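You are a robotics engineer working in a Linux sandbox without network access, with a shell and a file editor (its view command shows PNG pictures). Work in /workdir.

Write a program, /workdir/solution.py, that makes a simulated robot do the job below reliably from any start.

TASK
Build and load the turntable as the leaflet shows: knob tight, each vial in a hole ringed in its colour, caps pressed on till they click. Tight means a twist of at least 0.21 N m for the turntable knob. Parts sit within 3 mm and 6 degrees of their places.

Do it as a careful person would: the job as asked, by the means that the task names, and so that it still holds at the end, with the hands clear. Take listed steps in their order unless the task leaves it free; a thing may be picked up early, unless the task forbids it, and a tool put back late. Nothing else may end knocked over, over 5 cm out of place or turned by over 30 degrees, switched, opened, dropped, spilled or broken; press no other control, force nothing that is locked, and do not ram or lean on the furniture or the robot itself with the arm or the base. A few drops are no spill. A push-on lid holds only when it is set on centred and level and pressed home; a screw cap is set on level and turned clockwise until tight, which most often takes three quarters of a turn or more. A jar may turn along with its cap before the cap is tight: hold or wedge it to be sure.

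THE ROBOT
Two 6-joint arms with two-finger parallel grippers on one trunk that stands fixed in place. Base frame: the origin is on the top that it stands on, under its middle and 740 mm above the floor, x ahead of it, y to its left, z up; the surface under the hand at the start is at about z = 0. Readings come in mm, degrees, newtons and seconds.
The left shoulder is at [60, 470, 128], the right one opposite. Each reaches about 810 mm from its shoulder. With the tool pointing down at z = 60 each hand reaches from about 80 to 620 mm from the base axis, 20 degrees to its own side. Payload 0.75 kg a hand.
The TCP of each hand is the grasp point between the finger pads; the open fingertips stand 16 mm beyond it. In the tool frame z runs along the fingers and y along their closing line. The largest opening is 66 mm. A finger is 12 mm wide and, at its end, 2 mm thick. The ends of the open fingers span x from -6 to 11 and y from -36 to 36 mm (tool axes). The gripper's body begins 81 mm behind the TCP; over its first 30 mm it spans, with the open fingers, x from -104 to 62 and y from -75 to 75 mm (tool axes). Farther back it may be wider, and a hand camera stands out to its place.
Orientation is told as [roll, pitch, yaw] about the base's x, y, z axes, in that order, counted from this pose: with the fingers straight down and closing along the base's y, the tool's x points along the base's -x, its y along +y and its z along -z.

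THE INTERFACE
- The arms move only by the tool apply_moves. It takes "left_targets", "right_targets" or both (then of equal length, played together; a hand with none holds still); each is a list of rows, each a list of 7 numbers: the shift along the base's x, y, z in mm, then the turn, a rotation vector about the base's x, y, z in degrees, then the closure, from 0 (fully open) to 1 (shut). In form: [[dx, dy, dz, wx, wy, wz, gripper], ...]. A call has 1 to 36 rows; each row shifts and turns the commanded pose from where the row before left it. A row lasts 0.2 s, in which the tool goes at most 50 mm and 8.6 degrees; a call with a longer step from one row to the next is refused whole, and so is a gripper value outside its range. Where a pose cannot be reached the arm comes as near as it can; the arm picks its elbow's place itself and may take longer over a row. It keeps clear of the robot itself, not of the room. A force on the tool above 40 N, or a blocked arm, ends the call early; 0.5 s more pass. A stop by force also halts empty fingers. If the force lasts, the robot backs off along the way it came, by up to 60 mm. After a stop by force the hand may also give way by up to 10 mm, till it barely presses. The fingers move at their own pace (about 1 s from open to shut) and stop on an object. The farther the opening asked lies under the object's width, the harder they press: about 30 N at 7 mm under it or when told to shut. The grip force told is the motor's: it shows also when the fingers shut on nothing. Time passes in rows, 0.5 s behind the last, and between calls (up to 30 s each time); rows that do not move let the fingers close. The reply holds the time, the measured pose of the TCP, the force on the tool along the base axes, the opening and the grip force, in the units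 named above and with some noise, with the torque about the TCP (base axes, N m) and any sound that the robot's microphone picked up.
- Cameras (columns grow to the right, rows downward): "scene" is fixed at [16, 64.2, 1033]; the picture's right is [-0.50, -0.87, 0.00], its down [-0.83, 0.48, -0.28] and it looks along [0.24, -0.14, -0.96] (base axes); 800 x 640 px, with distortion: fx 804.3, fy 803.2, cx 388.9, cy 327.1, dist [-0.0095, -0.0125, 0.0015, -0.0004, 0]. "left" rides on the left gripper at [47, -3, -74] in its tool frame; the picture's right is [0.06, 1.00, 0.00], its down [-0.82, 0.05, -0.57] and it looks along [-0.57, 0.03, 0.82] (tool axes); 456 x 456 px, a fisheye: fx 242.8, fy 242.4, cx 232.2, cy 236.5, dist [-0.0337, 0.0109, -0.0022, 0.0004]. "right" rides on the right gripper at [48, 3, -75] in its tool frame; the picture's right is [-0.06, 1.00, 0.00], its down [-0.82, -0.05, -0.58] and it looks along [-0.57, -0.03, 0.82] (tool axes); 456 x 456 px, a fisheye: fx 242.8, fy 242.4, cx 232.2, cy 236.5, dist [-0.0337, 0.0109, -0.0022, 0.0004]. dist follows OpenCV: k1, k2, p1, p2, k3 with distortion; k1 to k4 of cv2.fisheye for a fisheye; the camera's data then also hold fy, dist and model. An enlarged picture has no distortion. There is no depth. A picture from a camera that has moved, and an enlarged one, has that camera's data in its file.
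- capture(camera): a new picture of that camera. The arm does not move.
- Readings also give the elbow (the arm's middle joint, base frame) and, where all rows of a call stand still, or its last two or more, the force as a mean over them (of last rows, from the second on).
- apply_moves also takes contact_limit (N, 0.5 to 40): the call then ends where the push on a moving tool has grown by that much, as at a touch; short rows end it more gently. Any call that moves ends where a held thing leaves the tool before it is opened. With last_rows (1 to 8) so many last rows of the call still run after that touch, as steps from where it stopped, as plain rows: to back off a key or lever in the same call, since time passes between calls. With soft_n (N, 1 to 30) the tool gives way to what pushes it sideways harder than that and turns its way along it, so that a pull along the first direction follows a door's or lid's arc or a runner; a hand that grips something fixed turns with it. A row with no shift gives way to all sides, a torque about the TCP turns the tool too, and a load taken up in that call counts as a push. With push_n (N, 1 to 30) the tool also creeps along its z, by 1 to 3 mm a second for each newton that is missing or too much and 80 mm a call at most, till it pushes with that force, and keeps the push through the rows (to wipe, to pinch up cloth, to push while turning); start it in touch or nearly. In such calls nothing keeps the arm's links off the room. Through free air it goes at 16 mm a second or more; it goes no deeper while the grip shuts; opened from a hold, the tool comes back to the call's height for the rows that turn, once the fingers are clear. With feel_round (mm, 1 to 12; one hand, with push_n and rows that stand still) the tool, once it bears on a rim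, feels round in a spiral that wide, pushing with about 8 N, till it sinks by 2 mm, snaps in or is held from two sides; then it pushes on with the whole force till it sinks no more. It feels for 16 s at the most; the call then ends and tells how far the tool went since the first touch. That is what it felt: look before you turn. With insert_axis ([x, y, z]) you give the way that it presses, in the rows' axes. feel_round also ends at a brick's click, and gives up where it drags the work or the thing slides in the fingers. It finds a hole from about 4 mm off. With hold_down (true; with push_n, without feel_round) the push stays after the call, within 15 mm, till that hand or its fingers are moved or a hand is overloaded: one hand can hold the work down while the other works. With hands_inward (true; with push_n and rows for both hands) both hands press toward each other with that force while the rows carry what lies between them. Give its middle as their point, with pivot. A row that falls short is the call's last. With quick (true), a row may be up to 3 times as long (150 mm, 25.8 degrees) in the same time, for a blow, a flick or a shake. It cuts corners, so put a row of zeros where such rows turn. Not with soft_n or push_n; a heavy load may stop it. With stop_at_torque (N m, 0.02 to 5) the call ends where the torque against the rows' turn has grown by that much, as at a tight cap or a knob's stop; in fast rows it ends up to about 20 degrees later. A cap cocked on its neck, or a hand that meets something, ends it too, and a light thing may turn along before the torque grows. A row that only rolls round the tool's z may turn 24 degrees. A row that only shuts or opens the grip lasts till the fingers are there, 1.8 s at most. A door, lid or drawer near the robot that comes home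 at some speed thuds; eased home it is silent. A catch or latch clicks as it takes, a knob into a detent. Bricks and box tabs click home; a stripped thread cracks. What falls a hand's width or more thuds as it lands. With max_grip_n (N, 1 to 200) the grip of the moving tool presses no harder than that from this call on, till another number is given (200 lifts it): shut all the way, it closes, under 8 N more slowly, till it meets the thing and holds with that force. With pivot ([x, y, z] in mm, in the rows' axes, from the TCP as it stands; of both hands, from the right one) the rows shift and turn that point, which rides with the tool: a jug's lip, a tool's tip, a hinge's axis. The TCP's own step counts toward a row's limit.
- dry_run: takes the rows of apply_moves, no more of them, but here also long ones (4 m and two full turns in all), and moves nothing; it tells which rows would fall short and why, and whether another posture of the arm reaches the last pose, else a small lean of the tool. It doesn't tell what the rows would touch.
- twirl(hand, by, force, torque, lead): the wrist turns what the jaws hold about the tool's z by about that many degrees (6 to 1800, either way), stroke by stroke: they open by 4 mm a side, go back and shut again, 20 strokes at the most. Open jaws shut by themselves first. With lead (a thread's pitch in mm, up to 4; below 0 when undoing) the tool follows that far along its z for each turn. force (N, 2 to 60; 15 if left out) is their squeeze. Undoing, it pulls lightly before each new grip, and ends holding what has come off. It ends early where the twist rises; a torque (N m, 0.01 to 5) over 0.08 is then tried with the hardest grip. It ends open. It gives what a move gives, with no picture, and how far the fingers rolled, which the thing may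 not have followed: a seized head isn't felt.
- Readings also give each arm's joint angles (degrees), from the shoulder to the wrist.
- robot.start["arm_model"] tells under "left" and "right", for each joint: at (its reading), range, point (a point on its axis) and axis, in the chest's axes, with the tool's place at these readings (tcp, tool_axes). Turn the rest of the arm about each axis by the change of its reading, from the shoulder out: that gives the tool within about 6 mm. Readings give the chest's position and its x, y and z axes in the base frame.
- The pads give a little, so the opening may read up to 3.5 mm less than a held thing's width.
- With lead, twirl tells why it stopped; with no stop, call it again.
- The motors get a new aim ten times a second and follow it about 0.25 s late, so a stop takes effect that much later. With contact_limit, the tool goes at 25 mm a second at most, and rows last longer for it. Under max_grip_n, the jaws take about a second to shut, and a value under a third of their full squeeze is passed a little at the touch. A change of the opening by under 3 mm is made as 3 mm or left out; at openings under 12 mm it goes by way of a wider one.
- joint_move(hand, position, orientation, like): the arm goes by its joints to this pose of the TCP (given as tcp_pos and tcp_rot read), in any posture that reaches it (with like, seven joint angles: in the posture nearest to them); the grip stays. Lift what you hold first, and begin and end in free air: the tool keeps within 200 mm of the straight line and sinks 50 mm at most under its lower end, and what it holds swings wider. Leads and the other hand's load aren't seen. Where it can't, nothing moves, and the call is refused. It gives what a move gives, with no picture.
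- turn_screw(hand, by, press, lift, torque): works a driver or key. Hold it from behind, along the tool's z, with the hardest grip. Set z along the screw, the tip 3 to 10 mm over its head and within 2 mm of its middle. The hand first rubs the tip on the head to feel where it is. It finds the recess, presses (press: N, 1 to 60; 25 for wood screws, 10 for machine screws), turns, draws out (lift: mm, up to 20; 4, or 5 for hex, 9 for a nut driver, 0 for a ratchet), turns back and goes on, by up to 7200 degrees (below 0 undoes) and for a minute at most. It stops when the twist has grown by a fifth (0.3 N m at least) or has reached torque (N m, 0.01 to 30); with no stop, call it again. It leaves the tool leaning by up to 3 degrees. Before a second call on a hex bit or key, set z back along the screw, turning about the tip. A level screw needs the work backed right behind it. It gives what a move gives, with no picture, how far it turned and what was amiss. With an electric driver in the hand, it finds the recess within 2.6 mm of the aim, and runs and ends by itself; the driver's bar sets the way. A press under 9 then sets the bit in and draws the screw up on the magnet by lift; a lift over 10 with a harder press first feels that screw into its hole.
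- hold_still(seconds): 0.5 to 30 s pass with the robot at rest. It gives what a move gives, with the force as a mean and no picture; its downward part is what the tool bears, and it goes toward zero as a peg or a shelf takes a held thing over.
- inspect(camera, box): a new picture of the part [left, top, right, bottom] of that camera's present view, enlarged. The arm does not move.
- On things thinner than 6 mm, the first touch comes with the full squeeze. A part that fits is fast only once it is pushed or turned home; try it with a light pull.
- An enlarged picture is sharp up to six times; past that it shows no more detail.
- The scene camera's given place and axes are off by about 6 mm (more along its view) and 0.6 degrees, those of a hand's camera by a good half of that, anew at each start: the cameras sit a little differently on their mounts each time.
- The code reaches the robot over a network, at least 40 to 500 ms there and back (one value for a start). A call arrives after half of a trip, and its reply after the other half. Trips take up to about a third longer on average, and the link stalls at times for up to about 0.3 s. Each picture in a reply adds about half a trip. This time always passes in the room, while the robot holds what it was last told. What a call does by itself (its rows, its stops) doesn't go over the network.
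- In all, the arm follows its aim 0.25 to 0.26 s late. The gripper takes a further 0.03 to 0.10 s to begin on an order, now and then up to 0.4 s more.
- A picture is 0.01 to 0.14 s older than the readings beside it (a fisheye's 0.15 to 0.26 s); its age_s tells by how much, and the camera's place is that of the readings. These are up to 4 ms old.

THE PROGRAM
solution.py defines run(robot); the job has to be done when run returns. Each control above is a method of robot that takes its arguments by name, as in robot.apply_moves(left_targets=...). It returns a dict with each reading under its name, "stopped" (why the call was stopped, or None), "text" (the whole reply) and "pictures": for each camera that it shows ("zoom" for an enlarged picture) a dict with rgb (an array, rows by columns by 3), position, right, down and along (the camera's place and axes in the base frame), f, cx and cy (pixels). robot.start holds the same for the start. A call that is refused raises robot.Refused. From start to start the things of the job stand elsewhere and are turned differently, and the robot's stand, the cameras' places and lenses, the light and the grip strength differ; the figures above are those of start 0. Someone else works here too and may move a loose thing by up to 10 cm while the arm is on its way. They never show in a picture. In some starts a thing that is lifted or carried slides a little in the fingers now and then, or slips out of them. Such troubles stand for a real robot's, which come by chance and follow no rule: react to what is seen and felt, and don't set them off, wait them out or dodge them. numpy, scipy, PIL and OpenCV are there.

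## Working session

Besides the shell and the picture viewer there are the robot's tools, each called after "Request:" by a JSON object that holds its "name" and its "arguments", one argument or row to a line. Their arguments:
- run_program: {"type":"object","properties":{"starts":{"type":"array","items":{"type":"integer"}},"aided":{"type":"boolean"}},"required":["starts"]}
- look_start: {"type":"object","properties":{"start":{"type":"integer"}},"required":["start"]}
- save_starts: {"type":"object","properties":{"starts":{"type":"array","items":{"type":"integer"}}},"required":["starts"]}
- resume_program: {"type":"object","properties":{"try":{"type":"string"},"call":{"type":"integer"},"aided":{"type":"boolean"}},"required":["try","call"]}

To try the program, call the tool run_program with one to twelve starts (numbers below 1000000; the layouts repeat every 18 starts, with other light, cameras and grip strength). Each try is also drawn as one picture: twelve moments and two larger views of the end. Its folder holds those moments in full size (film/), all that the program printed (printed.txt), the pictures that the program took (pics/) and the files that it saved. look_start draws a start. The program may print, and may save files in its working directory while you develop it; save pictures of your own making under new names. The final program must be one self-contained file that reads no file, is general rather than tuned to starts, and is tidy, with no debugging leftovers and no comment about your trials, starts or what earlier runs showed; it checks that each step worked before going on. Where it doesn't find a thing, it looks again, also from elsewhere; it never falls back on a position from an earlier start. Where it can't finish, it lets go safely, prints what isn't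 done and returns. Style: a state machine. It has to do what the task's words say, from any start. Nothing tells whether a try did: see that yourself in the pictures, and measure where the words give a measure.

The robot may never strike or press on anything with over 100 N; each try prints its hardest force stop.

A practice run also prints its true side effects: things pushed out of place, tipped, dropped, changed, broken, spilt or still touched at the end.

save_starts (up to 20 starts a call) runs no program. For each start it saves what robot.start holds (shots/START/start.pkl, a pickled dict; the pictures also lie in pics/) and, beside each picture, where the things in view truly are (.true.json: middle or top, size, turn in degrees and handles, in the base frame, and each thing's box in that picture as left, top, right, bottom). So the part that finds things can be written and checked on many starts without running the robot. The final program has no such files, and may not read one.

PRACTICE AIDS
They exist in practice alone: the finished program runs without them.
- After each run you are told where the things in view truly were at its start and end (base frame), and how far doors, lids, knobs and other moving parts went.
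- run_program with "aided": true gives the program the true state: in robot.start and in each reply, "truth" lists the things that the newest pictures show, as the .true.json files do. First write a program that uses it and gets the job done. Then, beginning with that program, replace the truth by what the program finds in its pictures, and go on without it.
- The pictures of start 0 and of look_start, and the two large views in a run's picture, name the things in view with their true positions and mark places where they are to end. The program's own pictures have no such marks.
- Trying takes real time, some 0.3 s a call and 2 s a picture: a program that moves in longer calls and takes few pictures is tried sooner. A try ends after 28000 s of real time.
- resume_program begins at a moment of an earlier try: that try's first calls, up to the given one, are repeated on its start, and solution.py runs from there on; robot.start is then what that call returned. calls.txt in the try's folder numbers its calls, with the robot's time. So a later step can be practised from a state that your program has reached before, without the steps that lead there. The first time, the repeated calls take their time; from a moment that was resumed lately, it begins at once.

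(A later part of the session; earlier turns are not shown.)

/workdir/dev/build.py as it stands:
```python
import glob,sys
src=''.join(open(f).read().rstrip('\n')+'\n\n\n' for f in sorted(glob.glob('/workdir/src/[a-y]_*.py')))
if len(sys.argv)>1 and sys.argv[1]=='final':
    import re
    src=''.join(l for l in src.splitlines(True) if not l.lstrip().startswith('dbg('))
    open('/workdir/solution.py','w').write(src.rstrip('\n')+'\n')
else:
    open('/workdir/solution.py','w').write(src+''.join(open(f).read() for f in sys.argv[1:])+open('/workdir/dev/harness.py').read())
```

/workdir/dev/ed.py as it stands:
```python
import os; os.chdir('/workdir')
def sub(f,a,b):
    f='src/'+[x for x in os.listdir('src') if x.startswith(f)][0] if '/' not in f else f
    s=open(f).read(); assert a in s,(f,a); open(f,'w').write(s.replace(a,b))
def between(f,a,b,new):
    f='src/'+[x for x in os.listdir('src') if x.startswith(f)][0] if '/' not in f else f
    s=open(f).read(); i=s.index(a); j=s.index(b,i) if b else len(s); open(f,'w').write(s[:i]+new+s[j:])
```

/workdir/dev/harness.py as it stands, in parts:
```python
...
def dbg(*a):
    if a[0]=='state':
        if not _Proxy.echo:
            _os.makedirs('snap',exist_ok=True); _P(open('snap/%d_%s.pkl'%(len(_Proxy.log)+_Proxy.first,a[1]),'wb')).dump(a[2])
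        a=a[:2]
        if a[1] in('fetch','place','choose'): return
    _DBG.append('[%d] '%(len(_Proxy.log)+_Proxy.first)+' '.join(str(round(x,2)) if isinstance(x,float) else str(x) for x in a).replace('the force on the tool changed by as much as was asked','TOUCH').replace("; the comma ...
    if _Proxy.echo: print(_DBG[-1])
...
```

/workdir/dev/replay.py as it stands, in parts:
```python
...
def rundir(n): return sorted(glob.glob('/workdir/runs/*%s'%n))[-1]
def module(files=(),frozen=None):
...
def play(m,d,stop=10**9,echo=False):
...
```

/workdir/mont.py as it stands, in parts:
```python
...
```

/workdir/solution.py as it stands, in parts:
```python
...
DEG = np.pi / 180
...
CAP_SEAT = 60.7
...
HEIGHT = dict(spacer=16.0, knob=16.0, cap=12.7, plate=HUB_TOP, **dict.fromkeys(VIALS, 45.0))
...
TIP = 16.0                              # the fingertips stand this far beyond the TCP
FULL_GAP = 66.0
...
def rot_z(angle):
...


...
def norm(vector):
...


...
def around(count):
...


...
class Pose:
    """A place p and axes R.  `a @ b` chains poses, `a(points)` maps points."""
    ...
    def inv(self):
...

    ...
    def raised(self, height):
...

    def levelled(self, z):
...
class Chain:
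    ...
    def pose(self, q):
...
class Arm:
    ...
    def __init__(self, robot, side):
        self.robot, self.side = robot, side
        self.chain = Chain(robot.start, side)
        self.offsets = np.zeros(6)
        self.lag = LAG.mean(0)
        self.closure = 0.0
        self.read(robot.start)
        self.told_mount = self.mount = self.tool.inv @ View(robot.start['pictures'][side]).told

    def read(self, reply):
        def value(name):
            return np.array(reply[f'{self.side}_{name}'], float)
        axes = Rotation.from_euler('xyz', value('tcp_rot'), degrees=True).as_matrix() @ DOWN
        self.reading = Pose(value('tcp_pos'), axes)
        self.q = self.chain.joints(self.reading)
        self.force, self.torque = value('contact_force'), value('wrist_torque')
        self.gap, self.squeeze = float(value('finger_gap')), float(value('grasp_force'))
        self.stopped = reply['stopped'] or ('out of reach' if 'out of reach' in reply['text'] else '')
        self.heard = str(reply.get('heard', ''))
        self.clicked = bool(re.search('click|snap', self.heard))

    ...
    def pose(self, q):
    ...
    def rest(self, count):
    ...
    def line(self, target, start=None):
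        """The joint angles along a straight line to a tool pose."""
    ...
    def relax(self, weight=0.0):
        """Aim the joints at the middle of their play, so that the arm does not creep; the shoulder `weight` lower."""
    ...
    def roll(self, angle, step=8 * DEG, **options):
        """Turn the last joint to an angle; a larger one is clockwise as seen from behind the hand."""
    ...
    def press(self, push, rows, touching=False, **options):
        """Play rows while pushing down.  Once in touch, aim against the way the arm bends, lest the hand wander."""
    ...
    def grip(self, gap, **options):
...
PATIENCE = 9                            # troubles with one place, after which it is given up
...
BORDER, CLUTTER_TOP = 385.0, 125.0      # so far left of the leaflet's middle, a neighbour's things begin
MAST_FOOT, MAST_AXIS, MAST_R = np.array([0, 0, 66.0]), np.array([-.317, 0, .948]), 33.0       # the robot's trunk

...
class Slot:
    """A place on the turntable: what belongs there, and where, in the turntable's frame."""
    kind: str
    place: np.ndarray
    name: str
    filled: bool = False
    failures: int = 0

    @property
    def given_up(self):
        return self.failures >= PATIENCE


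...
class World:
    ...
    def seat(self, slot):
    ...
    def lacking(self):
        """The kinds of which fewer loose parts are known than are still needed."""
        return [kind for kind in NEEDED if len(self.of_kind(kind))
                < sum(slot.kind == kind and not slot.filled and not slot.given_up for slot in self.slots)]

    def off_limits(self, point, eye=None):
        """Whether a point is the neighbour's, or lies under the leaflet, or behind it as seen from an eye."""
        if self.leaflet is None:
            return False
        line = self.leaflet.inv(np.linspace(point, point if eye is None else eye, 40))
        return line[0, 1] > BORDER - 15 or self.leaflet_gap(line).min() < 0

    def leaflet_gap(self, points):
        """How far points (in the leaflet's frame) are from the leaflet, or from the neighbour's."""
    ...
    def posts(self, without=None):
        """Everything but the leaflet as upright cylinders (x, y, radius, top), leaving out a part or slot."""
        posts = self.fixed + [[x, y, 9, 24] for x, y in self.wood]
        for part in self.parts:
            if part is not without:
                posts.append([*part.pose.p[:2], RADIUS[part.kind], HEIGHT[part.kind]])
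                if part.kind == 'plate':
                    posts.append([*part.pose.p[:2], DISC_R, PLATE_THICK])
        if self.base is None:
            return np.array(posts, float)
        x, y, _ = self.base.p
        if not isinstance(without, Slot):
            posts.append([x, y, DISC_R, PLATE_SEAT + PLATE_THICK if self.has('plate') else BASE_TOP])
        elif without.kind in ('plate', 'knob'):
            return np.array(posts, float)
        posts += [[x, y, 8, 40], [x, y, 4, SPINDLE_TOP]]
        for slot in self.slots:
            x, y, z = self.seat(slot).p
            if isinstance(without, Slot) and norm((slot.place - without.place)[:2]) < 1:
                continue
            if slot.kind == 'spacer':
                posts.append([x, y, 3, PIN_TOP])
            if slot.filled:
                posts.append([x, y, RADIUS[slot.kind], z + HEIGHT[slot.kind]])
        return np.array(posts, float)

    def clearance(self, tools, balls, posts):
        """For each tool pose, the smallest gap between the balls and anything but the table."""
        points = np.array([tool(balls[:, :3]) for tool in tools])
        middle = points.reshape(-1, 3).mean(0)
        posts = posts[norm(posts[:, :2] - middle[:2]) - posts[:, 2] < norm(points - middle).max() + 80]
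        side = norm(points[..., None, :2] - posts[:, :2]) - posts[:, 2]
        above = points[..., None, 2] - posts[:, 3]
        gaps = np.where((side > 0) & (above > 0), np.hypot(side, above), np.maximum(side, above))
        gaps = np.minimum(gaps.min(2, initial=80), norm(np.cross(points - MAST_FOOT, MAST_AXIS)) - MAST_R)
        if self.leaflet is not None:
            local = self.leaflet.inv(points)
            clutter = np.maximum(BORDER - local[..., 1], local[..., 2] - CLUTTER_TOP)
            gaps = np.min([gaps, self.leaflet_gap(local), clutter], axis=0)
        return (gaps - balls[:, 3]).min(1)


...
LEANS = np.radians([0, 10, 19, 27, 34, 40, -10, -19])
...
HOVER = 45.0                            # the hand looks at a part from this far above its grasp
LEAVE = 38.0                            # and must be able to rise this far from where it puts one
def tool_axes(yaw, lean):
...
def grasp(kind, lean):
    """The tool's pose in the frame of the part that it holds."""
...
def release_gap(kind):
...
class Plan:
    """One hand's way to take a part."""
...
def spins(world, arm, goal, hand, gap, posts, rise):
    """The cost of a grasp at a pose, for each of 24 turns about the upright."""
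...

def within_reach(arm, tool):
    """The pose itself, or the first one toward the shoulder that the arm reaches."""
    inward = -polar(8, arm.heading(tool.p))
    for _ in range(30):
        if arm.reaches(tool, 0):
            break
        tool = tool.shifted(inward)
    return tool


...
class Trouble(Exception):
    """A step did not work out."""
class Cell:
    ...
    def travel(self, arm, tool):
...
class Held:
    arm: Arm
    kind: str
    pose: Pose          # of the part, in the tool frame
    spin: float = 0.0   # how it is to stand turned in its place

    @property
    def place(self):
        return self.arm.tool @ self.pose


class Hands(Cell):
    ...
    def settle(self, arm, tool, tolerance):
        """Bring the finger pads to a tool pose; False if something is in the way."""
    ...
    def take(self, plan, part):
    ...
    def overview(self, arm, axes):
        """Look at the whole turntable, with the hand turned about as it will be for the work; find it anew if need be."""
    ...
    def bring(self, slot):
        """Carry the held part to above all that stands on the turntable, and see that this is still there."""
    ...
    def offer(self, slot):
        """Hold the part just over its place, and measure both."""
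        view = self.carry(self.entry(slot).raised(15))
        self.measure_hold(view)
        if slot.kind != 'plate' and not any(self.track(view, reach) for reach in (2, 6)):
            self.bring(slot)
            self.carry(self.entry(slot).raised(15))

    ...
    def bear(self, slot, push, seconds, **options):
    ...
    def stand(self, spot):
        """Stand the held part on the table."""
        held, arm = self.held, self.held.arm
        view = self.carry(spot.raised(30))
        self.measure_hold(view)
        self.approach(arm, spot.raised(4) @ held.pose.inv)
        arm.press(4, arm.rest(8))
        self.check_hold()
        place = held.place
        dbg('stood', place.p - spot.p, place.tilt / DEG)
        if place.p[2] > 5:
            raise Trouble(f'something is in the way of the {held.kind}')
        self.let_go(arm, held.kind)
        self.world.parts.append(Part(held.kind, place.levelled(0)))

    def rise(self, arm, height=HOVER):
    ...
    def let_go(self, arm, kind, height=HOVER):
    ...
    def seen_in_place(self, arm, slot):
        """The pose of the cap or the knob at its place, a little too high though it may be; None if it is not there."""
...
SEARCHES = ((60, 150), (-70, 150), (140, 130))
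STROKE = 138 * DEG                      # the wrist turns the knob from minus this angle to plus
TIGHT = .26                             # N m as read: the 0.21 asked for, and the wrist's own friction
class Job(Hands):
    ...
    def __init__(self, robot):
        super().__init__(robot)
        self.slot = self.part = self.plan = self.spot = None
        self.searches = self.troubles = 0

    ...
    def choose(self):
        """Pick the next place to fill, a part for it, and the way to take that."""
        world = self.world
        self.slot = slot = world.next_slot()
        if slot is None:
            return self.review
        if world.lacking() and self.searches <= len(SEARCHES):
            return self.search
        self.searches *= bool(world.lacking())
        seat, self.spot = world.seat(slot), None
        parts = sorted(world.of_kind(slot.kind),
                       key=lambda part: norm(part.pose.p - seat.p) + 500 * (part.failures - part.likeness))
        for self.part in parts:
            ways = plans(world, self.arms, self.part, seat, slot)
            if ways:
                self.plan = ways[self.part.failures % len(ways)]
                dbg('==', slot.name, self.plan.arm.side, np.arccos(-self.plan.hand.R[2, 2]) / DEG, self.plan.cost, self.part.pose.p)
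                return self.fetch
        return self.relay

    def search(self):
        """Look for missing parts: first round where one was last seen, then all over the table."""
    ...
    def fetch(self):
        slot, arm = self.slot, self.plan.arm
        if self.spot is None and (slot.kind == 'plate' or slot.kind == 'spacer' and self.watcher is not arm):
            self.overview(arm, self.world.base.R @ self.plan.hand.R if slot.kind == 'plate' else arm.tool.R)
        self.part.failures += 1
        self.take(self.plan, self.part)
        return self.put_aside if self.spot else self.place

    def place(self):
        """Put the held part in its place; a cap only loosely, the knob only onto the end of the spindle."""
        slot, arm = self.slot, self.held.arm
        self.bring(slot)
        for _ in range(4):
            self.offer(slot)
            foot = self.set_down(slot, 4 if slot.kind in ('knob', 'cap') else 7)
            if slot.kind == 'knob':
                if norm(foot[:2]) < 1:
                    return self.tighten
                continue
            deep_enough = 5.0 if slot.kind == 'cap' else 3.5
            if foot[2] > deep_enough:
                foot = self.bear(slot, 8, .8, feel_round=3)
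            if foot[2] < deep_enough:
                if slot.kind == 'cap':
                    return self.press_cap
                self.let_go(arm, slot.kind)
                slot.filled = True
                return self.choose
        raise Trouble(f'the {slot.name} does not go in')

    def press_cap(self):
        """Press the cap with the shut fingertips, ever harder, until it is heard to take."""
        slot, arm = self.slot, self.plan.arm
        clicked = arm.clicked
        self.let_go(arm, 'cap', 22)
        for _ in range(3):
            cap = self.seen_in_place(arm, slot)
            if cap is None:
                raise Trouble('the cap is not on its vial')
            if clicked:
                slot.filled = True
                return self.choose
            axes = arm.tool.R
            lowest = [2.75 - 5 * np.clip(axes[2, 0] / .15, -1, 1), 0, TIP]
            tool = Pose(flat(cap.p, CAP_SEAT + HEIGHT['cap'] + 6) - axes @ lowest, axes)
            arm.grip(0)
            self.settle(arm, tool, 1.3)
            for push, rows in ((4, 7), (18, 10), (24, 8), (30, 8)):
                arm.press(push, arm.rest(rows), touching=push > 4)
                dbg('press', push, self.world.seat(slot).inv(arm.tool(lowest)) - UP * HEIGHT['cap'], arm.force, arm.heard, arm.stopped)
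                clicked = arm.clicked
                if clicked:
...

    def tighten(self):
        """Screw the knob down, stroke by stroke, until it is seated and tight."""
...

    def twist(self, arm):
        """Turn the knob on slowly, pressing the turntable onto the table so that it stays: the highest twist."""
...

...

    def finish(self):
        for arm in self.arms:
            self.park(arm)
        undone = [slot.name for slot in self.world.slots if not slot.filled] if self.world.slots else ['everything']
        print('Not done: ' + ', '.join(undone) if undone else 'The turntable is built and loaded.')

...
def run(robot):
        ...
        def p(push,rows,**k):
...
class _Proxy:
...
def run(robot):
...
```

View /workdir/v/a.png

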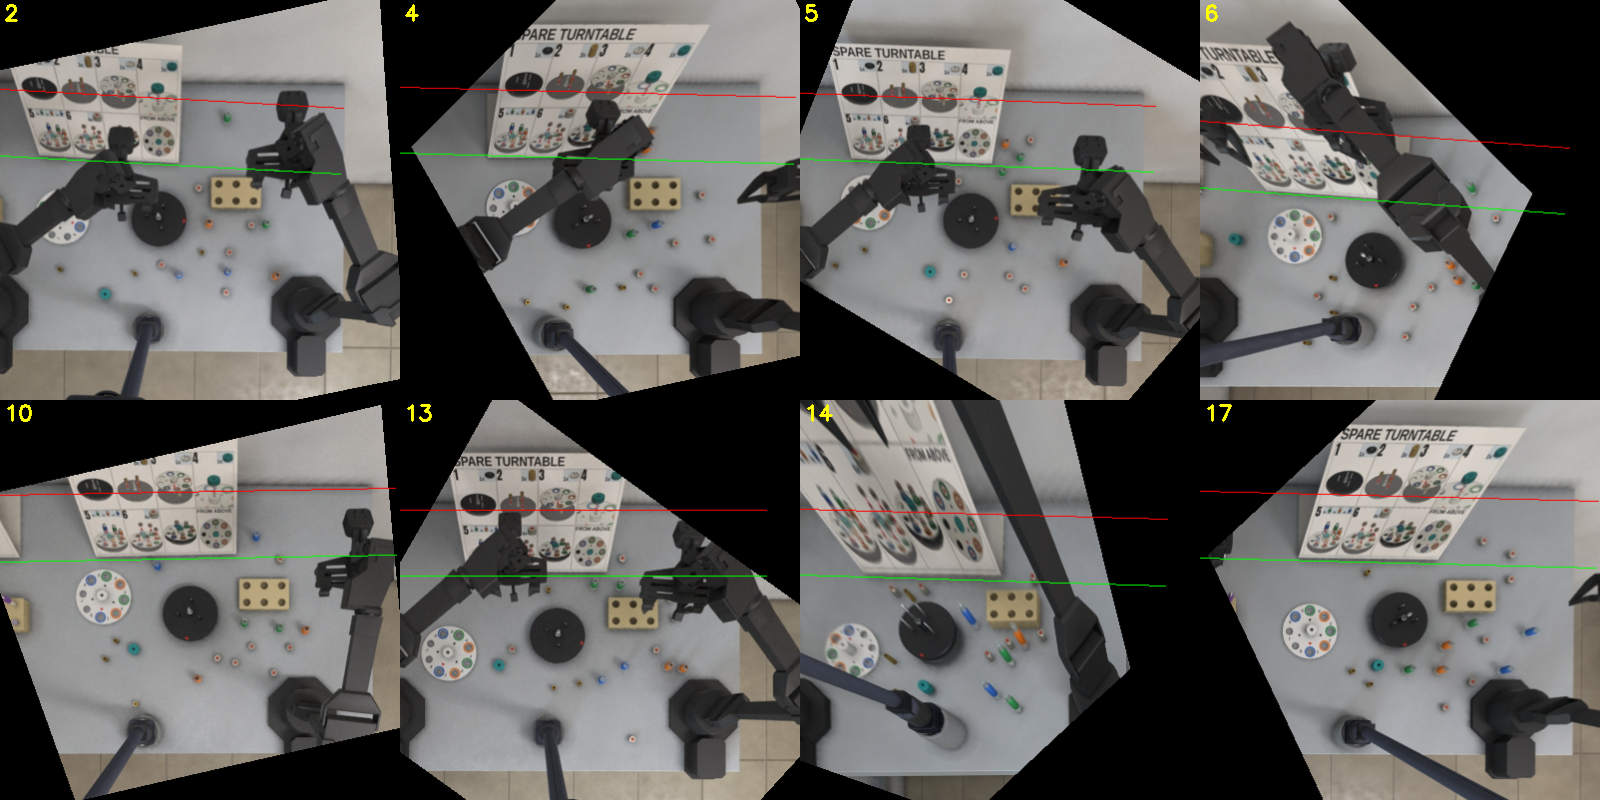

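```bash
cd /workdir/dev; cat > /tmp/e.py <<'E'
import sys; sys.path.insert(0,'/workdir/dev')
from ed import *
sub('e_',"MAST_FOOT,","WALL = 210.0                            # and so far behind its lower edge, the wall\nMAST_FOOT,")
sub('e_',"gaps = np.min([gaps, self.leaflet_gap(local), clutter], axis=0)","gaps = np.min([gaps, self.leaflet_gap(local), clutter, self.leaflet.p[0] + WALL - points[..., 0]], axis=0)")
sub('e_',"        return line[0, 1] > BORDER - 15 or self.leaflet_gap(line).min() < 0","        return line[0, 0] > WALL - 20 or line[0, 1] > BORDER - 15 or self.leaflet_gap(line).min() < 0")
sub('e_',"    filled: bool = False\n","    begun: bool = False     # the part is there, but not yet fast\n    filled: bool = False\n")
sub('e_',"slot.kind == kind and not slot.filled and not slot.given_up","slot.kind == kind and not (slot.begun or slot.filled or slot.given_up)")
sub('e_',"            if slot.filled:\n                posts.append","            if slot.filled or slot.begun:\n                posts.append")
sub('d_',"        self.closure = 0.0\n        self.read","        self.closure, self.clicked = 0.0, False\n        self.read")
sub('d_',"self.clicked = bool(re.search('click|snap', self.heard))","self.clicked |= bool(re.search('click|snap', self.heard))")
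sub('f_','''def within_reach(''','''def stances(world, arms, slot):
    """The ways to get the fingers round a part that stands in its place, the best first."""
    found, posts = [], world.posts(slot)
    for arm, lean in itertools.product(arms, [0] if slot.kind == 'knob' else LEANS):
        hand = grasp(slot.kind, lean)
        costs = spins(world, arm, world.seat(slot), hand, release_gap(slot.kind), posts, LEAVE) + (lean / (20 * DEG)) ** 2
        found.append(Plan(costs.min(), arm, Pose(R=rot_z(around(24)[costs.argmin()])) @ hand))
    return sorted((plan for plan in found if np.isfinite(plan.cost)), key=lambda plan: plan.cost)


def within_reach(''')
between('h_',"        if place.p[2] > 5:\n","        self.let_go(arm, held.kind)",'''        if place.p[2] > 5 and held.refusals < 2:
            held.refusals += 1
            self.world.fixed.append([*spot.p[:2], 15, place.p[2]])
            raise Trouble(f'something is in the way of the {held.kind}')
''')
sub('h_',"in its place\n\n    @property","in its place\n    refusals: int = 0   # spots on the table where it could not be stood\n\n    @property")
sub('i_',"        self.searches = self.troubles = 0","        self.searches = self.troubles = self.rounds = 0\n        self.twisted = 0.0")
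sub('i_',"        if world.lacking() and self.searches","        if slot.begun:\n            return self.resume\n        if world.lacking() and self.searches")
sub('i_',"        self.bring(slot)\n        for _ in range(4):","        arm.clicked, self.rounds = False, 0\n        self.bring(slot)\n        for _ in range(4):")
between('i_',"            if slot.kind == 'knob':\n                if norm","        raise Trouble(f'the {slot.name} does not go in')",'''            if slot.kind == 'knob':
                if norm(foot[:2]) < 1:
                    self.held, slot.begun = None, True
                    return self.turn_knob
                continue
            deep_enough = 5.0 if slot.kind == 'cap' else 3.5
            if foot[2] > deep_enough:
                foot = self.bear(slot, 8, .8, feel_round=3)
            if foot[2] < deep_enough:
                slot.begun, slot.filled = slot.kind == 'cap', slot.kind != 'cap'
                self.let_go(arm, slot.kind, 22 if slot.begun else HOVER)
                return self.check_cap if slot.begun else self.choose
''')
between('i_',"    def press_cap(self):","    def twist(self, arm):",'''    def resume(self):
        """Go back to a cap, or the knob, that is in its place but not yet fast."""
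        slot, clicked = self.slot, any(arm.clicked for arm in self.arms)
        ways = stances(self.world, self.arms, slot)
        if not ways:
            raise Trouble(f'no hand gets at the {slot.name}')
        plan = ways[slot.failures % min(len(ways), 3)]
        plan.arm.closure, plan.arm.clicked, self.rounds, self.twisted = 1 - 44 / FULL_GAP, clicked, 0, 0.0
        self.overview(plan.arm, self.world.base.R @ plan.hand.R)
        self.travel(plan.arm, (self.world.seat(slot) @ plan.hand).raised(22))
        return self.check_cap if slot.kind == 'cap' else self.check_knob

    def inspect(self):
        """Look at the cap or the knob that is being made fast; it must still be there."""
        self.pose = self.seen_in_place(self.active, self.slot)
        if self.pose is None:
            self.slot.begun = self.slot.failures % 3 < 2
            raise Trouble(f'the {self.slot.name} is not in its place')
        return self.world.seat(self.slot).inv(self.pose.p)[2]

    def fill(self):
        self.slot.begun, self.slot.filled = False, True
        return self.choose

    def check_cap(self):
        """A cap is on once it has been pressed, and has been heard to take."""
        self.inspect()
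        if self.rounds and self.active.clicked:
            return self.fill
        if self.rounds == len(PUSHES):
            self.slot.failures += PATIENCE // 2
            raise Trouble('the cap does not click')
        return self.press_cap

    def press_cap(self):
        """Press the middle of the cap with the shut fingertips."""
        arm, top = self.active, self.pose.levelled(CAP_SEAT + HEIGHT['cap'])
        axes = arm.tool.R
        lowest = [2.75 - 5 * np.clip(axes[2, 0] / .15, -1, 1), 0, TIP]
        arm.grip(0)
        self.settle(arm, Pose(top.raised(6).p - axes @ lowest, axes), 1.3)
        for push in PUSHES[self.rounds]:
            arm.press(push, arm.rest(7 if push < 10 else 10), touching=push > 10)
            dbg('press', push, arm.tool(lowest) - top.p, arm.force, arm.heard, arm.stopped)
            if push > 10 and arm.clicked or norm((arm.tool(lowest) - top.p)[:2]) > 7:
                break
        self.rounds += 1
        arm.relax()
        self.rise(arm, 25)
        arm.grip(44)
        return self.check_cap

    def turn_knob(self):
        """One stroke of the wrist; where that runs into resistance low on the spindle, tighten."""
        arm = self.active
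        seated = self.rounds and self.world.seat(self.slot).inv(self.pose.p)[2] < 3.5
        arm.relax(.6 * DEG)
        runs_free = arm.roll(STROKE, stop_at_torque=.15)
        dbg('stroke', arm.torque[2], arm.gap, self.world.seat(self.slot).inv(arm.tool.p), arm.stopped)
        self.twisted = self.twist(arm) if seated and not runs_free else 0.0
        arm.relax()
        arm.grip(44)
        if arm.q[5] * arm.chain.clockwise > STROKE / 2:
            arm.roll(-STROKE)
        return self.check_knob

    def check_knob(self):
        """The knob is done when it is seated and tight; else take a new grip on it."""
        arm, height = self.active, self.inspect()
        if self.twisted > TIGHT and height < 2:
            self.rise(arm)
            return self.fill
        self.rounds += 1
        if self.rounds > 16:
            self.slot.failures += PATIENCE // 2
            raise Trouble('the knob does not get tight')
        yaw = np.arctan2(-arm.tool.R[0, 1], arm.tool.R[1, 1])
        tool = Pose(self.world.seat(self.slot)([0, 0, max(height, 0) + 22]), tool_axes(yaw, 0))
        if norm((arm.tool.p - tool.p) * [1, 1, .4]) > 1.3:
            self.settle(arm, tool, 1.2)
        arm.grip(0)
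        return self.turn_knob

''')
sub('i_',"self.slot = self.part = self.plan = self.spot = None","self.slot = self.part = self.plan = self.spot = self.pose = None")
sub('i_',"STROKE = 138","# The pushes on a cap, in newtons, round by round.\nPUSHES = ((4, 18), (4, 18, 24), (4, 22, 30))\nSTROKE = 138")
sub('i_','''    def finish(self):
''','''    def finish(self):
        if self.held:
            self.active.press(3, self.active.rest(30))
            self.let_go(self.active, self.held.kind)
''')
sub('i_',"        self.part.failures += 1\n        self.take","        self.part.failures += 1\n        for hand in self.arms:\n            hand.clicked = False\n        self.take")
sub('i_',"        arm.clicked, self.rounds = False, 0\n","        self.rounds = 0\n")
sub('dev/harness.py',"if a[1] in('fetch','place','choose'): return","if a[1] in('fetch','place','choose','fill','check_cap','press_cap','turn_knob','check_knob'): return")
E
python3 /tmp/e.py && cd /workdir && python3 dev/build.py && python3 -c "import ast;ast.parse(open('solution.py').read())"
```

```text
Traceback (most recent call last):
  File "<string>", line 1, in <module>
    import ast;ast.parse(open('solution.py').read())
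               ~~~~~~~~~^^^^^^^^^^^^^^^^^^^^^^^^^^^^
    return compile(source, filename, mode, flags,
                   _feature_version=feature_version, optimize=optimize)
  File "<unknown>", line 1058
    gaps = np.minimum(gaps.min(2, initial=80), norm(np.cross(points - WALL = 210.0                            # and so far behind its lower edge, the wall
                                                             ^^^^^^^^^^^^^^^
SyntaxError: expression cannot contain assignment, perhaps you meant "=="?
```

Request:
{"name": "run_program", "arguments": {
  "starts": [8,11,15,16]
}}

```text
start 8: the program crashed; ended at 0 s after 0 calls; force stops 0; side effects: none; picture: runs/024_start8/film.png
truly, at the start (base frame, mm): turntable base middle [350.0, -49.0, 35.0], turned -91.0 degrees; brass spacer middle [301.0, -243.0, 8.0], turned -44.0 degrees; brass spacer middle [388.0, 60.0, 8.0], turned -51.0 degrees; brass spacer middle [411.0, 104.0, 8.0], turned -122.0 degrees; hole plate middle [289.0, 264.0, 9.0], turned -14.0 degrees; blue banded vial middle [487.0, -61.0, 23.0], turned -156.0 degrees; orange banded vial middle [62.0, -310.0, 23.0], turned -57.0 degrees; green banded vial middle [482.0, -203.0, 23.0], turned -92.0 degrees; orange banded vial middle [48.0, -243.0, 23.0], turned 77.0 degrees; green banded vial middle [207.0, -272.0, 23.0], turned -82.0 degrees; blue banded vial middle [215.0, 76.0, 23.0], turned -56.0 degrees; turntable knob middle [130.0, 91.0, 8.0], turned 80.0 degrees; snap cap middle [285.0, -178.0, 6.0], turned -51.0 degrees; snap cap middle [303.0, -423.0, 6.0], turned -87.0 degrees; snap cap middle [112.0, -86.0, 6.0], turned 58.0 degrees; snap cap middle [463.0, 83.0, 6.0], turned -137.0 degrees
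truly, at the end (base frame, mm): turntable base middle [350.0, -49.0, 35.0], turned -91.0 degrees; brass spacer middle [301.0, -243.0, 8.0], turned -44.0 degrees; brass spacer middle [388.0, 60.0, 8.0], turned -51.0 degrees; brass spacer middle [411.0, 104.0, 8.0], turned -122.0 degrees; hole plate middle [289.0, 264.0, 9.0], turned -14.0 degrees; blue banded vial middle [487.0, -61.0, 23.0], turned -156.0 degrees; orange banded vial middle [62.0, -310.0, 23.0], turned -57.0 degrees; green banded vial middle [482.0, -203.0, 23.0], turned -92.0 degrees; orange banded vial middle [48.0, -243.0, 23.0], turned 77.0 degrees; green banded vial middle [207.0, -272.0, 23.0], turned -82.0 degrees; blue banded vial middle [215.0, 76.0, 23.0], turned -56.0 degrees; turntable knob middle [130.0, 91.0, 8.0], turned 80.0 degrees; snap cap middle [285.0, -178.0, 6.0], turned -51.0 degrees; snap cap middle [303.0, -423.0, 6.0], turned -87.0 degrees; snap cap middle [112.0, -86.0, 6.0], turned 58.0 degrees; snap cap middle [463.0, 83.0, 6.0], turned -137.0 degrees
Traceback (most recent call last):
  File "solution.py", line 1058
    gaps = np.minimum(gaps.min(2, initial=80), norm(np.cross(points - WALL = 210.0                            # and so far behind its lower edge, the wall
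                                                             ^^^^^^^^^^^^^^^
SyntaxError: expression cannot contain assignment, perhaps you meant "=="?

start 11: the program crashed; ended at 0 s after 0 calls; force stops 0; side effects: none; picture: runs/024_start11/film.png
truly, at the start (base frame, mm): turntable base middle [274.0, -37.0, 35.0], turned 7.0 degrees; brass spacer middle [95.0, -52.0, 8.0], turned -152.0 degrees; brass spacer middle [416.0, -20.0, 8.0], turned 121.0 degrees; brass spacer middle [96.0, 305.0, 8.0], turned 142.0 degrees; hole plate middle [366.0, 192.0, 9.0], turned -59.0 degrees; blue banded vial middle [416.0, -142.0, 23.0], turned -85.0 degrees; orange banded vial middle [189.0, -335.0, 23.0], turned 62.0 degrees; green banded vial middle [554.0, -229.0, 23.0], turned -1.0 degrees; orange banded vial middle [270.0, -301.0, 23.0], turned 24.0 degrees; green banded vial middle [112.0, -108.0, 23.0], turned -104.0 degrees; blue banded vial middle [330.0, -375.0, 23.0], turned 28.0 degrees; turntable knob middle [123.0, 42.0, 8.0], turned -136.0 degrees; snap cap middle [563.0, -343.0, 6.0], turned 11.0 degrees; snap cap middle [277.0, -227.0, 6.0], turned -44.0 degrees; snap cap middle [457.0, -14.0, 6.0], turned 88.0 degrees; snap cap middle [320.0, -256.0, 6.0], turned -179.0 degrees
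truly, at the end (base frame, mm): turntable base middle [274.0, -37.0, 35.0], turned 7.0 degrees; brass spacer middle [95.0, -52.0, 8.0], turned -152.0 degrees; brass spacer middle [416.0, -20.0, 8.0], turned 121.0 degrees; brass spacer middle [96.0, 305.0, 8.0], turned 142.0 degrees; hole plate middle [366.0, 192.0, 9.0], turned -59.0 degrees; blue banded vial middle [416.0, -142.0, 23.0], turned -85.0 degrees; orange banded vial middle [189.0, -335.0, 23.0], turned 62.0 degrees; green banded vial middle [554.0, -229.0, 23.0], turned -1.0 degrees; orange banded vial middle [270.0, -301.0, 23.0], turned 24.0 degrees; green banded vial middle [112.0, -108.0, 23.0], turned -104.0 degrees; blue banded vial middle [330.0, -375.0, 23.0], turned 28.0 degrees; turntable knob middle [123.0, 42.0, 8.0], turned -136.0 degrees; snap cap middle [563.0, -343.0, 6.0], turned 11.0 degrees; snap cap middle [277.0, -227.0, 6.0], turned -44.0 degrees; snap cap middle [457.0, -14.0, 6.0], turned 88.0 degrees; snap cap middle [320.0, -256.0, 6.0], turned -179.0 degrees
Traceback (most recent call last):
  File "solution.py", line 1058
    gaps = np.minimum(gaps.min(2, initial=80), norm(np.cross(points - WALL = 210.0                            # and so far behind its lower edge, the wall
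                                                             ^^^^^^^^^^^^^^^
SyntaxError: expression cannot contain assignment, perhaps you meant "=="?

start 15: the program crashed; ended at 0 s after 0 calls; force stops 0; side effects: none; picture: runs/024_start15/film.png
truly, at the start (base frame, mm): turntable base middle [316.0, -166.0, 35.0], turned 178.0 degrees; brass spacer middle [50.0, -119.0, 8.0], turned 76.0 degrees; brass spacer middle [137.0, 56.0, 8.0], turned -8.0 degrees; brass spacer middle [112.0, 213.0, 8.0], turned -125.0 degrees; hole plate middle [344.0, 53.0, 9.0], turned -21.0 degrees; blue banded vial middle [466.0, -365.0, 23.0], turned 23.0 degrees; orange banded vial middle [445.0, -461.0, 23.0], turned -14.0 degrees; green banded vial middle [93.0, -283.0, 23.0], turned -111.0 degrees; orange banded vial middle [205.0, -408.0, 23.0], turned -104.0 degrees; green banded vial middle [158.0, -50.0, 23.0], turned -24.0 degrees; blue banded vial middle [219.0, -479.0, 23.0], turned 43.0 degrees; turntable knob middle [174.0, -149.0, 8.0], turned -135.0 degrees; snap cap middle [182.0, 42.0, 6.0], turned -95.0 degrees; snap cap middle [129.0, -229.0, 6.0], turned 114.0 degrees; snap cap middle [265.0, -409.0, 6.0], turned 3.0 degrees; snap cap middle [515.0, -369.0, 6.0], turned -75.0 degrees
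truly, at the end (base frame, mm): turntable base middle [316.0, -166.0, 35.0], turned 178.0 degrees; brass spacer middle [50.0, -119.0, 8.0], turned 76.0 degrees; brass spacer middle [137.0, 56.0, 8.0], turned -8.0 degrees; brass spacer middle [112.0, 213.0, 8.0], turned -125.0 degrees; hole plate middle [344.0, 53.0, 9.0], turned -21.0 degrees; blue banded vial middle [466.0, -365.0, 23.0], turned 23.0 degrees; orange banded vial middle [445.0, -461.0, 23.0], turned -14.0 degrees; green banded vial middle [93.0, -283.0, 23.0], turned -111.0 degrees; orange banded vial middle [205.0, -408.0, 23.0], turned -104.0 degrees; green banded vial middle [158.0, -50.0, 23.0], turned -24.0 degrees; blue banded vial middle [219.0, -479.0, 23.0], turned 43.0 degrees; turntable knob middle [174.0, -149.0, 8.0], turned -135.0 degrees; snap cap middle [182.0, 42.0, 6.0], turned -95.0 degrees; snap cap middle [129.0, -229.0, 6.0], turned 114.0 degrees; snap cap middle [265.0, -409.0, 6.0], turned 3.0 degrees; snap cap middle [515.0, -369.0, 6.0], turned -75.0 degrees
Traceback (most recent call last):
  File "solution.py", line 1058
    gaps = np.minimum(gaps.min(2, initial=80), norm(np.cross(points - WALL = 210.0                            # and so far behind its lower edge, the wall
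                                                             ^^^^^^^^^^^^^^^
SyntaxError: expression cannot contain assignment, perhaps you meant "=="?

start 16: the program crashed; ended at 0 s after 0 calls; force stops 0; side effects: none; picture: runs/024_start16/film.png
truly, at the start (base frame, mm): turntable base middle [305.0, -109.0, 35.0], turned -90.0 degrees; brass spacer middle [414.0, -154.0, 8.0], turned -25.0 degrees; brass spacer middle [79.0, 109.0, 8.0], turned 109.0 degrees; brass spacer middle [453.0, 37.0, 8.0], turned -113.0 degrees; hole plate middle [357.0, 221.0, 9.0], turned -52.0 degrees; blue banded vial middle [479.0, -455.0, 23.0], turned 178.0 degrees; orange banded vial middle [494.0, -242.0, 23.0], turned -138.0 degrees; green banded vial middle [566.0, -344.0, 23.0], turned -73.0 degrees; orange banded vial middle [181.0, -171.0, 23.0], turned 111.0 degrees; green banded vial middle [316.0, -283.0, 23.0], turned 142.0 degrees; blue banded vial middle [499.0, 15.0, 23.0], turned 22.0 degrees; turntable knob middle [177.0, 76.0, 8.0], turned 141.0 degrees; snap cap middle [406.0, -442.0, 6.0], turned 119.0 degrees; snap cap middle [210.0, -292.0, 6.0], turned -145.0 degrees; snap cap middle [486.0, -71.0, 6.0], turned -122.0 degrees; snap cap middle [100.0, -149.0, 6.0], turned 176.0 degrees
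truly, at the end (base frame, mm): turntable base middle [305.0, -109.0, 35.0], turned -90.0 degrees; brass spacer middle [414.0, -154.0, 8.0], turned -25.0 degrees; brass spacer middle [79.0, 109.0, 8.0], turned 109.0 degrees; brass spacer middle [453.0, 37.0, 8.0], turned -113.0 degrees; hole plate middle [357.0, 221.0, 9.0], turned -52.0 degrees; blue banded vial middle [479.0, -455.0, 23.0], turned 178.0 degrees; orange banded vial middle [494.0, -242.0, 23.0], turned -138.0 degrees; green banded vial middle [566.0, -344.0, 23.0], turned -73.0 degrees; orange banded vial middle [181.0, -171.0, 23.0], turned 111.0 degrees; green banded vial middle [316.0, -283.0, 23.0], turned 142.0 degrees; blue banded vial middle [499.0, 15.0, 23.0], turned 22.0 degrees; turntable knob middle [177.0, 76.0, 8.0], turned 141.0 degrees; snap cap middle [406.0, -442.0, 6.0], turned 119.0 degrees; snap cap middle [210.0, -292.0, 6.0], turned -145.0 degrees; snap cap middle [486.0, -71.0, 6.0], turned -122.0 degrees; snap cap middle [100.0, -149.0, 6.0], turned 176.0 degrees
Traceback (most recent call last):
  File "solution.py", line 1058
    gaps = np.minimum(gaps.min(2, initial=80), norm(np.cross(points - WALL = 210.0                            # and so far behind its lower edge, the wall
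                                                             ^^^^^^^^^^^^^^^
SyntaxError: expression cannot contain assignment, perhaps you meant "=="?
```

```bash
cd /workdir/dev; sed -i 's/assert a in s,(f,a)/assert s.count(a)==1,(f,a,s.count(a))/' ed.py; cat > /tmp/e.py <<'E'
import sys; sys.path.insert(0,'/workdir/dev')
from ed import *
sub('e_',"points - WALL = 210.0                            # and so far behind its lower edge, the wall\nMAST_FOOT,","points - MAST_FOOT,")
E
python3 /tmp/e.py; cd /workdir; cat >> dev/build.py <<'E'
compile(open('/workdir/solution.py').read(),'solution.py','exec')
import subprocess; print(subprocess.run('python3 -m pyflakes /workdir/solution.py 2>&1 | grep -v "No module" | head',shell=True,capture_output=True,text=True).stdout,'built')
E
python3 dev/build.py; grep -n "WALL\|begun" src/*.py | cut -c1-150; cd dev; python3 - <<'E'
from replay import *
m=module(); m._Proxy.echo=False
f=play(m,rundir('022_start12'),echo=False); print(f.i)
E
rm -f calls.pkl dbg.txt
```

```text
 built
src/d_arm.py:97:        """Play rows: the number of those that were begun."""
src/e_world.py:7:WALL = 210.0                            # and so far behind its lower edge, the wall
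src/e_world.py:33:    begun: bool = False     # the part is there, but not yet fast
src/e_world.py:97:                < sum(slot.kind == kind and not (slot.begun or slot.filled or slot.given_up) for slot in self.slots)]
src/e_world.py:104:        return line[0, 0] > WALL - 20 or line[0, 1] > BORDER - 15 or self.leaflet_gap(line).min() < 0
src/e_world.py:163:            if slot.filled or slot.begun:
src/e_world.py:179:            gaps = np.min([gaps, self.leaflet_gap(local), clutter, self.leaflet.p[0] + WALL - points[..., 0]], axis=0)
src/i_job.py:66:        if slot.begun:
src/i_job.py:131:                    self.held, slot.begun = None, True
src/i_job.py:138:                slot.begun, slot.filled = slot.kind == 'cap', slot.kind != 'cap'
src/i_job.py:139:                self.let_go(arm, slot.kind, 22 if slot.begun else HOVER)
src/i_job.py:140:                return self.check_cap if slot.begun else self.choose
src/i_job.py:159:            self.slot.begun = self.slot.failures % 3 < 2
src/i_job.py:164:        self.slot.begun, self.slot.filled = False, True
DIVERGED at 499 capture apply_moves
calls 499 real 23
499
```

Request:
{"name": "run_program", "arguments": {
  "starts": [8,11,15,16]
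}}

```text
start 8: the program ran to its end; ended at 1209 s after 638 calls; force stops 0; side effects: none; picture: runs/025_start8/film.png
truly, at the start (base frame, mm): turntable base middle [350.0, -49.0, 35.0], turned -91.0 degrees; brass spacer middle [301.0, -243.0, 8.0], turned -44.0 degrees; brass spacer middle [388.0, 60.0, 8.0], turned -51.0 degrees; brass spacer middle [411.0, 104.0, 8.0], turned -122.0 degrees; hole plate middle [289.0, 264.0, 9.0], turned -14.0 degrees; blue banded vial middle [487.0, -61.0, 23.0], turned -156.0 degrees; orange banded vial middle [62.0, -310.0, 23.0], turned -57.0 degrees; green banded vial middle [482.0, -203.0, 23.0], turned -92.0 degrees; orange banded vial middle [48.0, -243.0, 23.0], turned 77.0 degrees; green banded vial middle [207.0, -272.0, 23.0], turned -82.0 degrees; blue banded vial middle [215.0, 76.0, 23.0], turned -56.0 degrees; turntable knob middle [130.0, 91.0, 8.0], turned 80.0 degrees; snap cap middle [285.0, -178.0, 6.0], turned -51.0 degrees; snap cap middle [303.0, -423.0, 6.0], turned -87.0 degrees; snap cap middle [112.0, -86.0, 6.0], turned 58.0 degrees; snap cap middle [463.0, 83.0, 6.0], turned -137.0 degrees
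truly, at the end (base frame, mm): turntable base middle [351.0, -50.0, 35.0], turned -92.0 degrees; hole plate middle [350.0, -50.0, 49.0], turned -92.0 degrees; blue banded vial middle [396.0, -7.0, 47.0], turned -109.0 degrees; orange banded vial middle [393.0, -95.0, 47.0], turned -91.0 degrees; green banded vial middle [413.0, -53.0, 47.0], turned -107.0 degrees; orange banded vial middle [305.0, -92.0, 47.0], turned 59.0 degrees; green banded vial middle [349.0, -112.0, 47.0], turned -83.0 degrees; blue banded vial middle [288.0, -47.0, 47.0], turned -75.0 degrees; turntable knob middle [351.0, -50.0, 66.0], turned 31.0 degrees; snap cap middle [305.0, -92.0, 67.0], turned -52.0 degrees; snap cap middle [396.0, -7.0, 67.0], turned -45.0 degrees; snap cap middle [393.0, -95.0, 67.0], turned 27.0 degrees; snap cap middle [349.0, -112.0, 67.0], turned -151.0 degrees; snap cap middle [413.0, -53.0, 67.0], turned -75.0 degrees; snap cap middle [288.0, -47.0, 67.0], turned 126.0 degrees; rubber septum middle [319.0, 470.0, 35.0], turned -90.0 degrees
The turntable is built and loaded.
calls 638 real 572

start 11: the program ran to its end; ended at 443 s after 215 calls; force stops 0; side effects: none; picture: runs/025_start11/film.png
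truly, at the start (base frame, mm): turntable base middle [274.0, -37.0, 35.0], turned 7.0 degrees; brass spacer middle [95.0, -52.0, 8.0], turned -152.0 degrees; brass spacer middle [416.0, -20.0, 8.0], turned 121.0 degrees; brass spacer middle [96.0, 305.0, 8.0], turned 142.0 degrees; hole plate middle [366.0, 192.0, 9.0], turned -59.0 degrees; blue banded vial middle [416.0, -142.0, 23.0], turned -85.0 degrees; orange banded vial middle [189.0, -335.0, 23.0], turned 62.0 degrees; green banded vial middle [554.0, -229.0, 23.0], turned -1.0 degrees; orange banded vial middle [270.0, -301.0, 23.0], turned 24.0 degrees; green banded vial middle [112.0, -108.0, 23.0], turned -104.0 degrees; blue banded vial middle [330.0, -375.0, 23.0], turned 28.0 degrees; turntable knob middle [123.0, 42.0, 8.0], turned -136.0 degrees; snap cap middle [563.0, -343.0, 6.0], turned 11.0 degrees; snap cap middle [277.0, -227.0, 6.0], turned -44.0 degrees; snap cap middle [457.0, -14.0, 6.0], turned 88.0 degrees; snap cap middle [320.0, -256.0, 6.0], turned -179.0 degrees
truly, at the end (base frame, mm): turntable base middle [316.0, -72.0, 35.0], turned 4.0 degrees; brass spacer middle [314.0, -38.0, 32.0], turned -156.0 degrees; brass spacer middle [349.0, -81.0, 32.0], turned -45.0 degrees; brass spacer middle [149.0, 100.0, 6.0], turned 173.0 degrees; hole plate middle [366.0, 192.0, 9.0], turned -59.0 degrees; blue banded vial middle [416.0, -142.0, 23.0], turned -85.0 degrees; orange banded vial middle [189.0, -335.0, 23.0], turned 62.0 degrees; green banded vial middle [554.0, -229.0, 23.0], turned -1.0 degrees; orange banded vial middle [270.0, -301.0, 23.0], turned 24.0 degrees; green banded vial middle [112.0, -108.0, 23.0], turned -104.0 degrees; blue banded vial middle [330.0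, -375.0, 23.0], turned 28.0 degrees; turntable knob middle [123.0, 42.0, 8.0], turned -136.0 degrees; snap cap middle [563.0, -343.0, 6.0], turned 11.0 degrees; snap cap middle [277.0, -227.0, 6.0], turned -44.0 degrees; snap cap middle [457.0, -14.0, 6.0], turned 88.0 degrees; snap cap middle [320.0, -256.0, 6.0], turned -179.0 degrees
fetch: the spacer slipped out of the fingers
fetch: the hand did not get down to the spacer
place: the left arm was stopped on its way
fetch: the spacer is not where it was
fetch: the spacer is not where it was
fetch: the spacer is not where it was
fetch: the spacer is not where it was
fetch: the spacer is not where it was
fetch: the spacer is not where it was
fetch: the spacer is not where it was
Not done: spacer 3, hole plate, knob, vial in hole 1, vial in hole 2, vial in hole 3, vial in hole 4, vial in hole 5, vial in hole 6, cap in hole 1, cap in hole 2, cap in hole 3, cap in hole 4, cap in hole 5, cap in hole 6
calls 215 real 202

start 15: the program ran to its end; ended at 1240 s after 638 calls; force stops 0; side effects: none; picture: runs/025_start15/film.png
truly, at the start (base frame, mm): turntable base middle [316.0, -166.0, 35.0], turned 178.0 degrees; brass spacer middle [50.0, -119.0, 8.0], turned 76.0 degrees; brass spacer middle [137.0, 56.0, 8.0], turned -8.0 degrees; brass spacer middle [112.0, 213.0, 8.0], turned -125.0 degrees; hole plate middle [344.0, 53.0, 9.0], turned -21.0 degrees; blue banded vial middle [466.0, -365.0, 23.0], turned 23.0 degrees; orange banded vial middle [445.0, -461.0, 23.0], turned -14.0 degrees; green banded vial middle [93.0, -283.0, 23.0], turned -111.0 degrees; orange banded vial middle [205.0, -408.0, 23.0], turned -104.0 degrees; green banded vial middle [158.0, -50.0, 23.0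], turned -24.0 degrees; blue banded vial middle [219.0, -479.0, 23.0], turned 43.0 degrees; turntable knob middle [174.0, -149.0, 8.0], turned -135.0 degrees; snap cap middle [182.0, 42.0, 6.0], turned -95.0 degrees; snap cap middle [129.0, -229.0, 6.0], turned 114.0 degrees; snap cap middle [265.0, -409.0, 6.0], turned 3.0 degrees; snap cap middle [515.0, -369.0, 6.0], turned -75.0 degrees
truly, at the end (base frame, mm): turntable base middle [316.0, -166.0, 35.0], turned 178.0 degrees; brass spacer middle [285.0, -154.0, 32.0], turned -119.0 degrees; brass spacer middle [348.0, -156.0, 32.0], turned -67.0 degrees; hole plate middle [316.0, -167.0, 49.0], turned 177.0 degrees; blue banded vial middle [319.0, -105.0, 47.0], turned 68.0 degrees; orange banded vial middle [270.0, -208.0, 47.0], turned 56.0 degrees; green banded vial middle [312.0, -229.0, 47.0], turned -128.0 degrees; orange banded vial middle [275.0, -121.0, 47.0], turned -78.0 degrees; green banded vial middle [255.0, -163.0, 47.0], turned -46.0 degrees; blue banded vial middle [357.0, -213.0, 47.0], turned 87.0 degrees; turntable knob middle [316.0, -166.0, 66.0], turned 174.0 degrees; snap cap middle [319.0, -105.0, 68.0], turned -85.0 degrees; snap cap middle [275.0, -121.0, 68.0], turned 95.0 degrees; snap cap middle [270.0, -208.0, 67.0], turned 57.0 degrees; snap cap middle [357.0, -213.0, 68.0], turned -64.0 degrees; snap cap middle [312.0, -229.0, 67.0], turned 71.0 degrees
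The turntable is built and loaded.
calls 638 real 600

start 16: the program ran to its end; ended at 1313 s after 597 calls; force stops 0; side effects: none; picture: runs/025_start16/film.png
truly, at the start (base frame, mm): turntable base middle [305.0, -109.0, 35.0], turned -90.0 degrees; brass spacer middle [414.0, -154.0, 8.0], turned -25.0 degrees; brass spacer middle [79.0, 109.0, 8.0], turned 109.0 degrees; brass spacer middle [453.0, 37.0, 8.0], turned -113.0 degrees; hole plate middle [357.0, 221.0, 9.0], turned -52.0 degrees; blue banded vial middle [479.0, -455.0, 23.0], turned 178.0 degrees; orange banded vial middle [494.0, -242.0, 23.0], turned -138.0 degrees; green banded vial middle [566.0, -344.0, 23.0], turned -73.0 degrees; orange banded vial middle [181.0, -171.0, 23.0], turned 111.0 degrees; green banded vial middle [316.0, -283.0, 23.0], turned 142.0 degrees; blue banded vial middle [499.0, 15.0, 23.0], turned 22.0 degrees; turntable knob middle [177.0, 76.0, 8.0], turned 141.0 degrees; snap cap middle [406.0, -442.0, 6.0], turned 119.0 degrees; snap cap middle [210.0, -292.0, 6.0], turned -145.0 degrees; snap cap middle [486.0, -71.0, 6.0], turned -122.0 degrees; snap cap middle [100.0, -149.0, 6.0], turned 176.0 degrees
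truly, at the end (base frame, mm): turntable base middle [307.0, -115.0, 35.0], turned -96.0 degrees; hole plate middle [308.0, -115.0, 49.0], turned -96.0 degrees; blue banded vial middle [356.0, -76.0, 47.0], turned -114.0 degrees; orange banded vial middle [348.0, -163.0, 47.0], turned -145.0 degrees; green banded vial middle [369.0, -122.0, 47.0], turned -94.0 degrees; orange banded vial middle [260.0, -153.0, 47.0], turned 106.0 degrees; green banded vial middle [302.0, -177.0, 47.0], turned -179.0 degrees; blue banded vial middle [246.0, -109.0, 47.0], turned 2.0 degrees; turntable knob middle [307.0, -115.0, 66.0], turned 103.0 degrees; snap cap middle [356.0, -76.0, 67.0], turned 170.0 degrees; snap cap middle [260.0, -154.0, 68.0], turned -138.0 degrees; snap cap middle [348.0, -163.0, 67.0], turned -127.0 degrees; snap cap middle [246.0, -109.0, 67.0], turned 156.0 degrees; snap cap middle [302.0, -177.0, 68.0], turned -72.0 degrees; snap cap middle [369.0, -122.0, 68.0], turned 16.0 degrees; electrode holder middle [345.0, 480.0, 17.0], turned -90.0 degrees
The turntable is built and loaded.
calls 597 real 598
```

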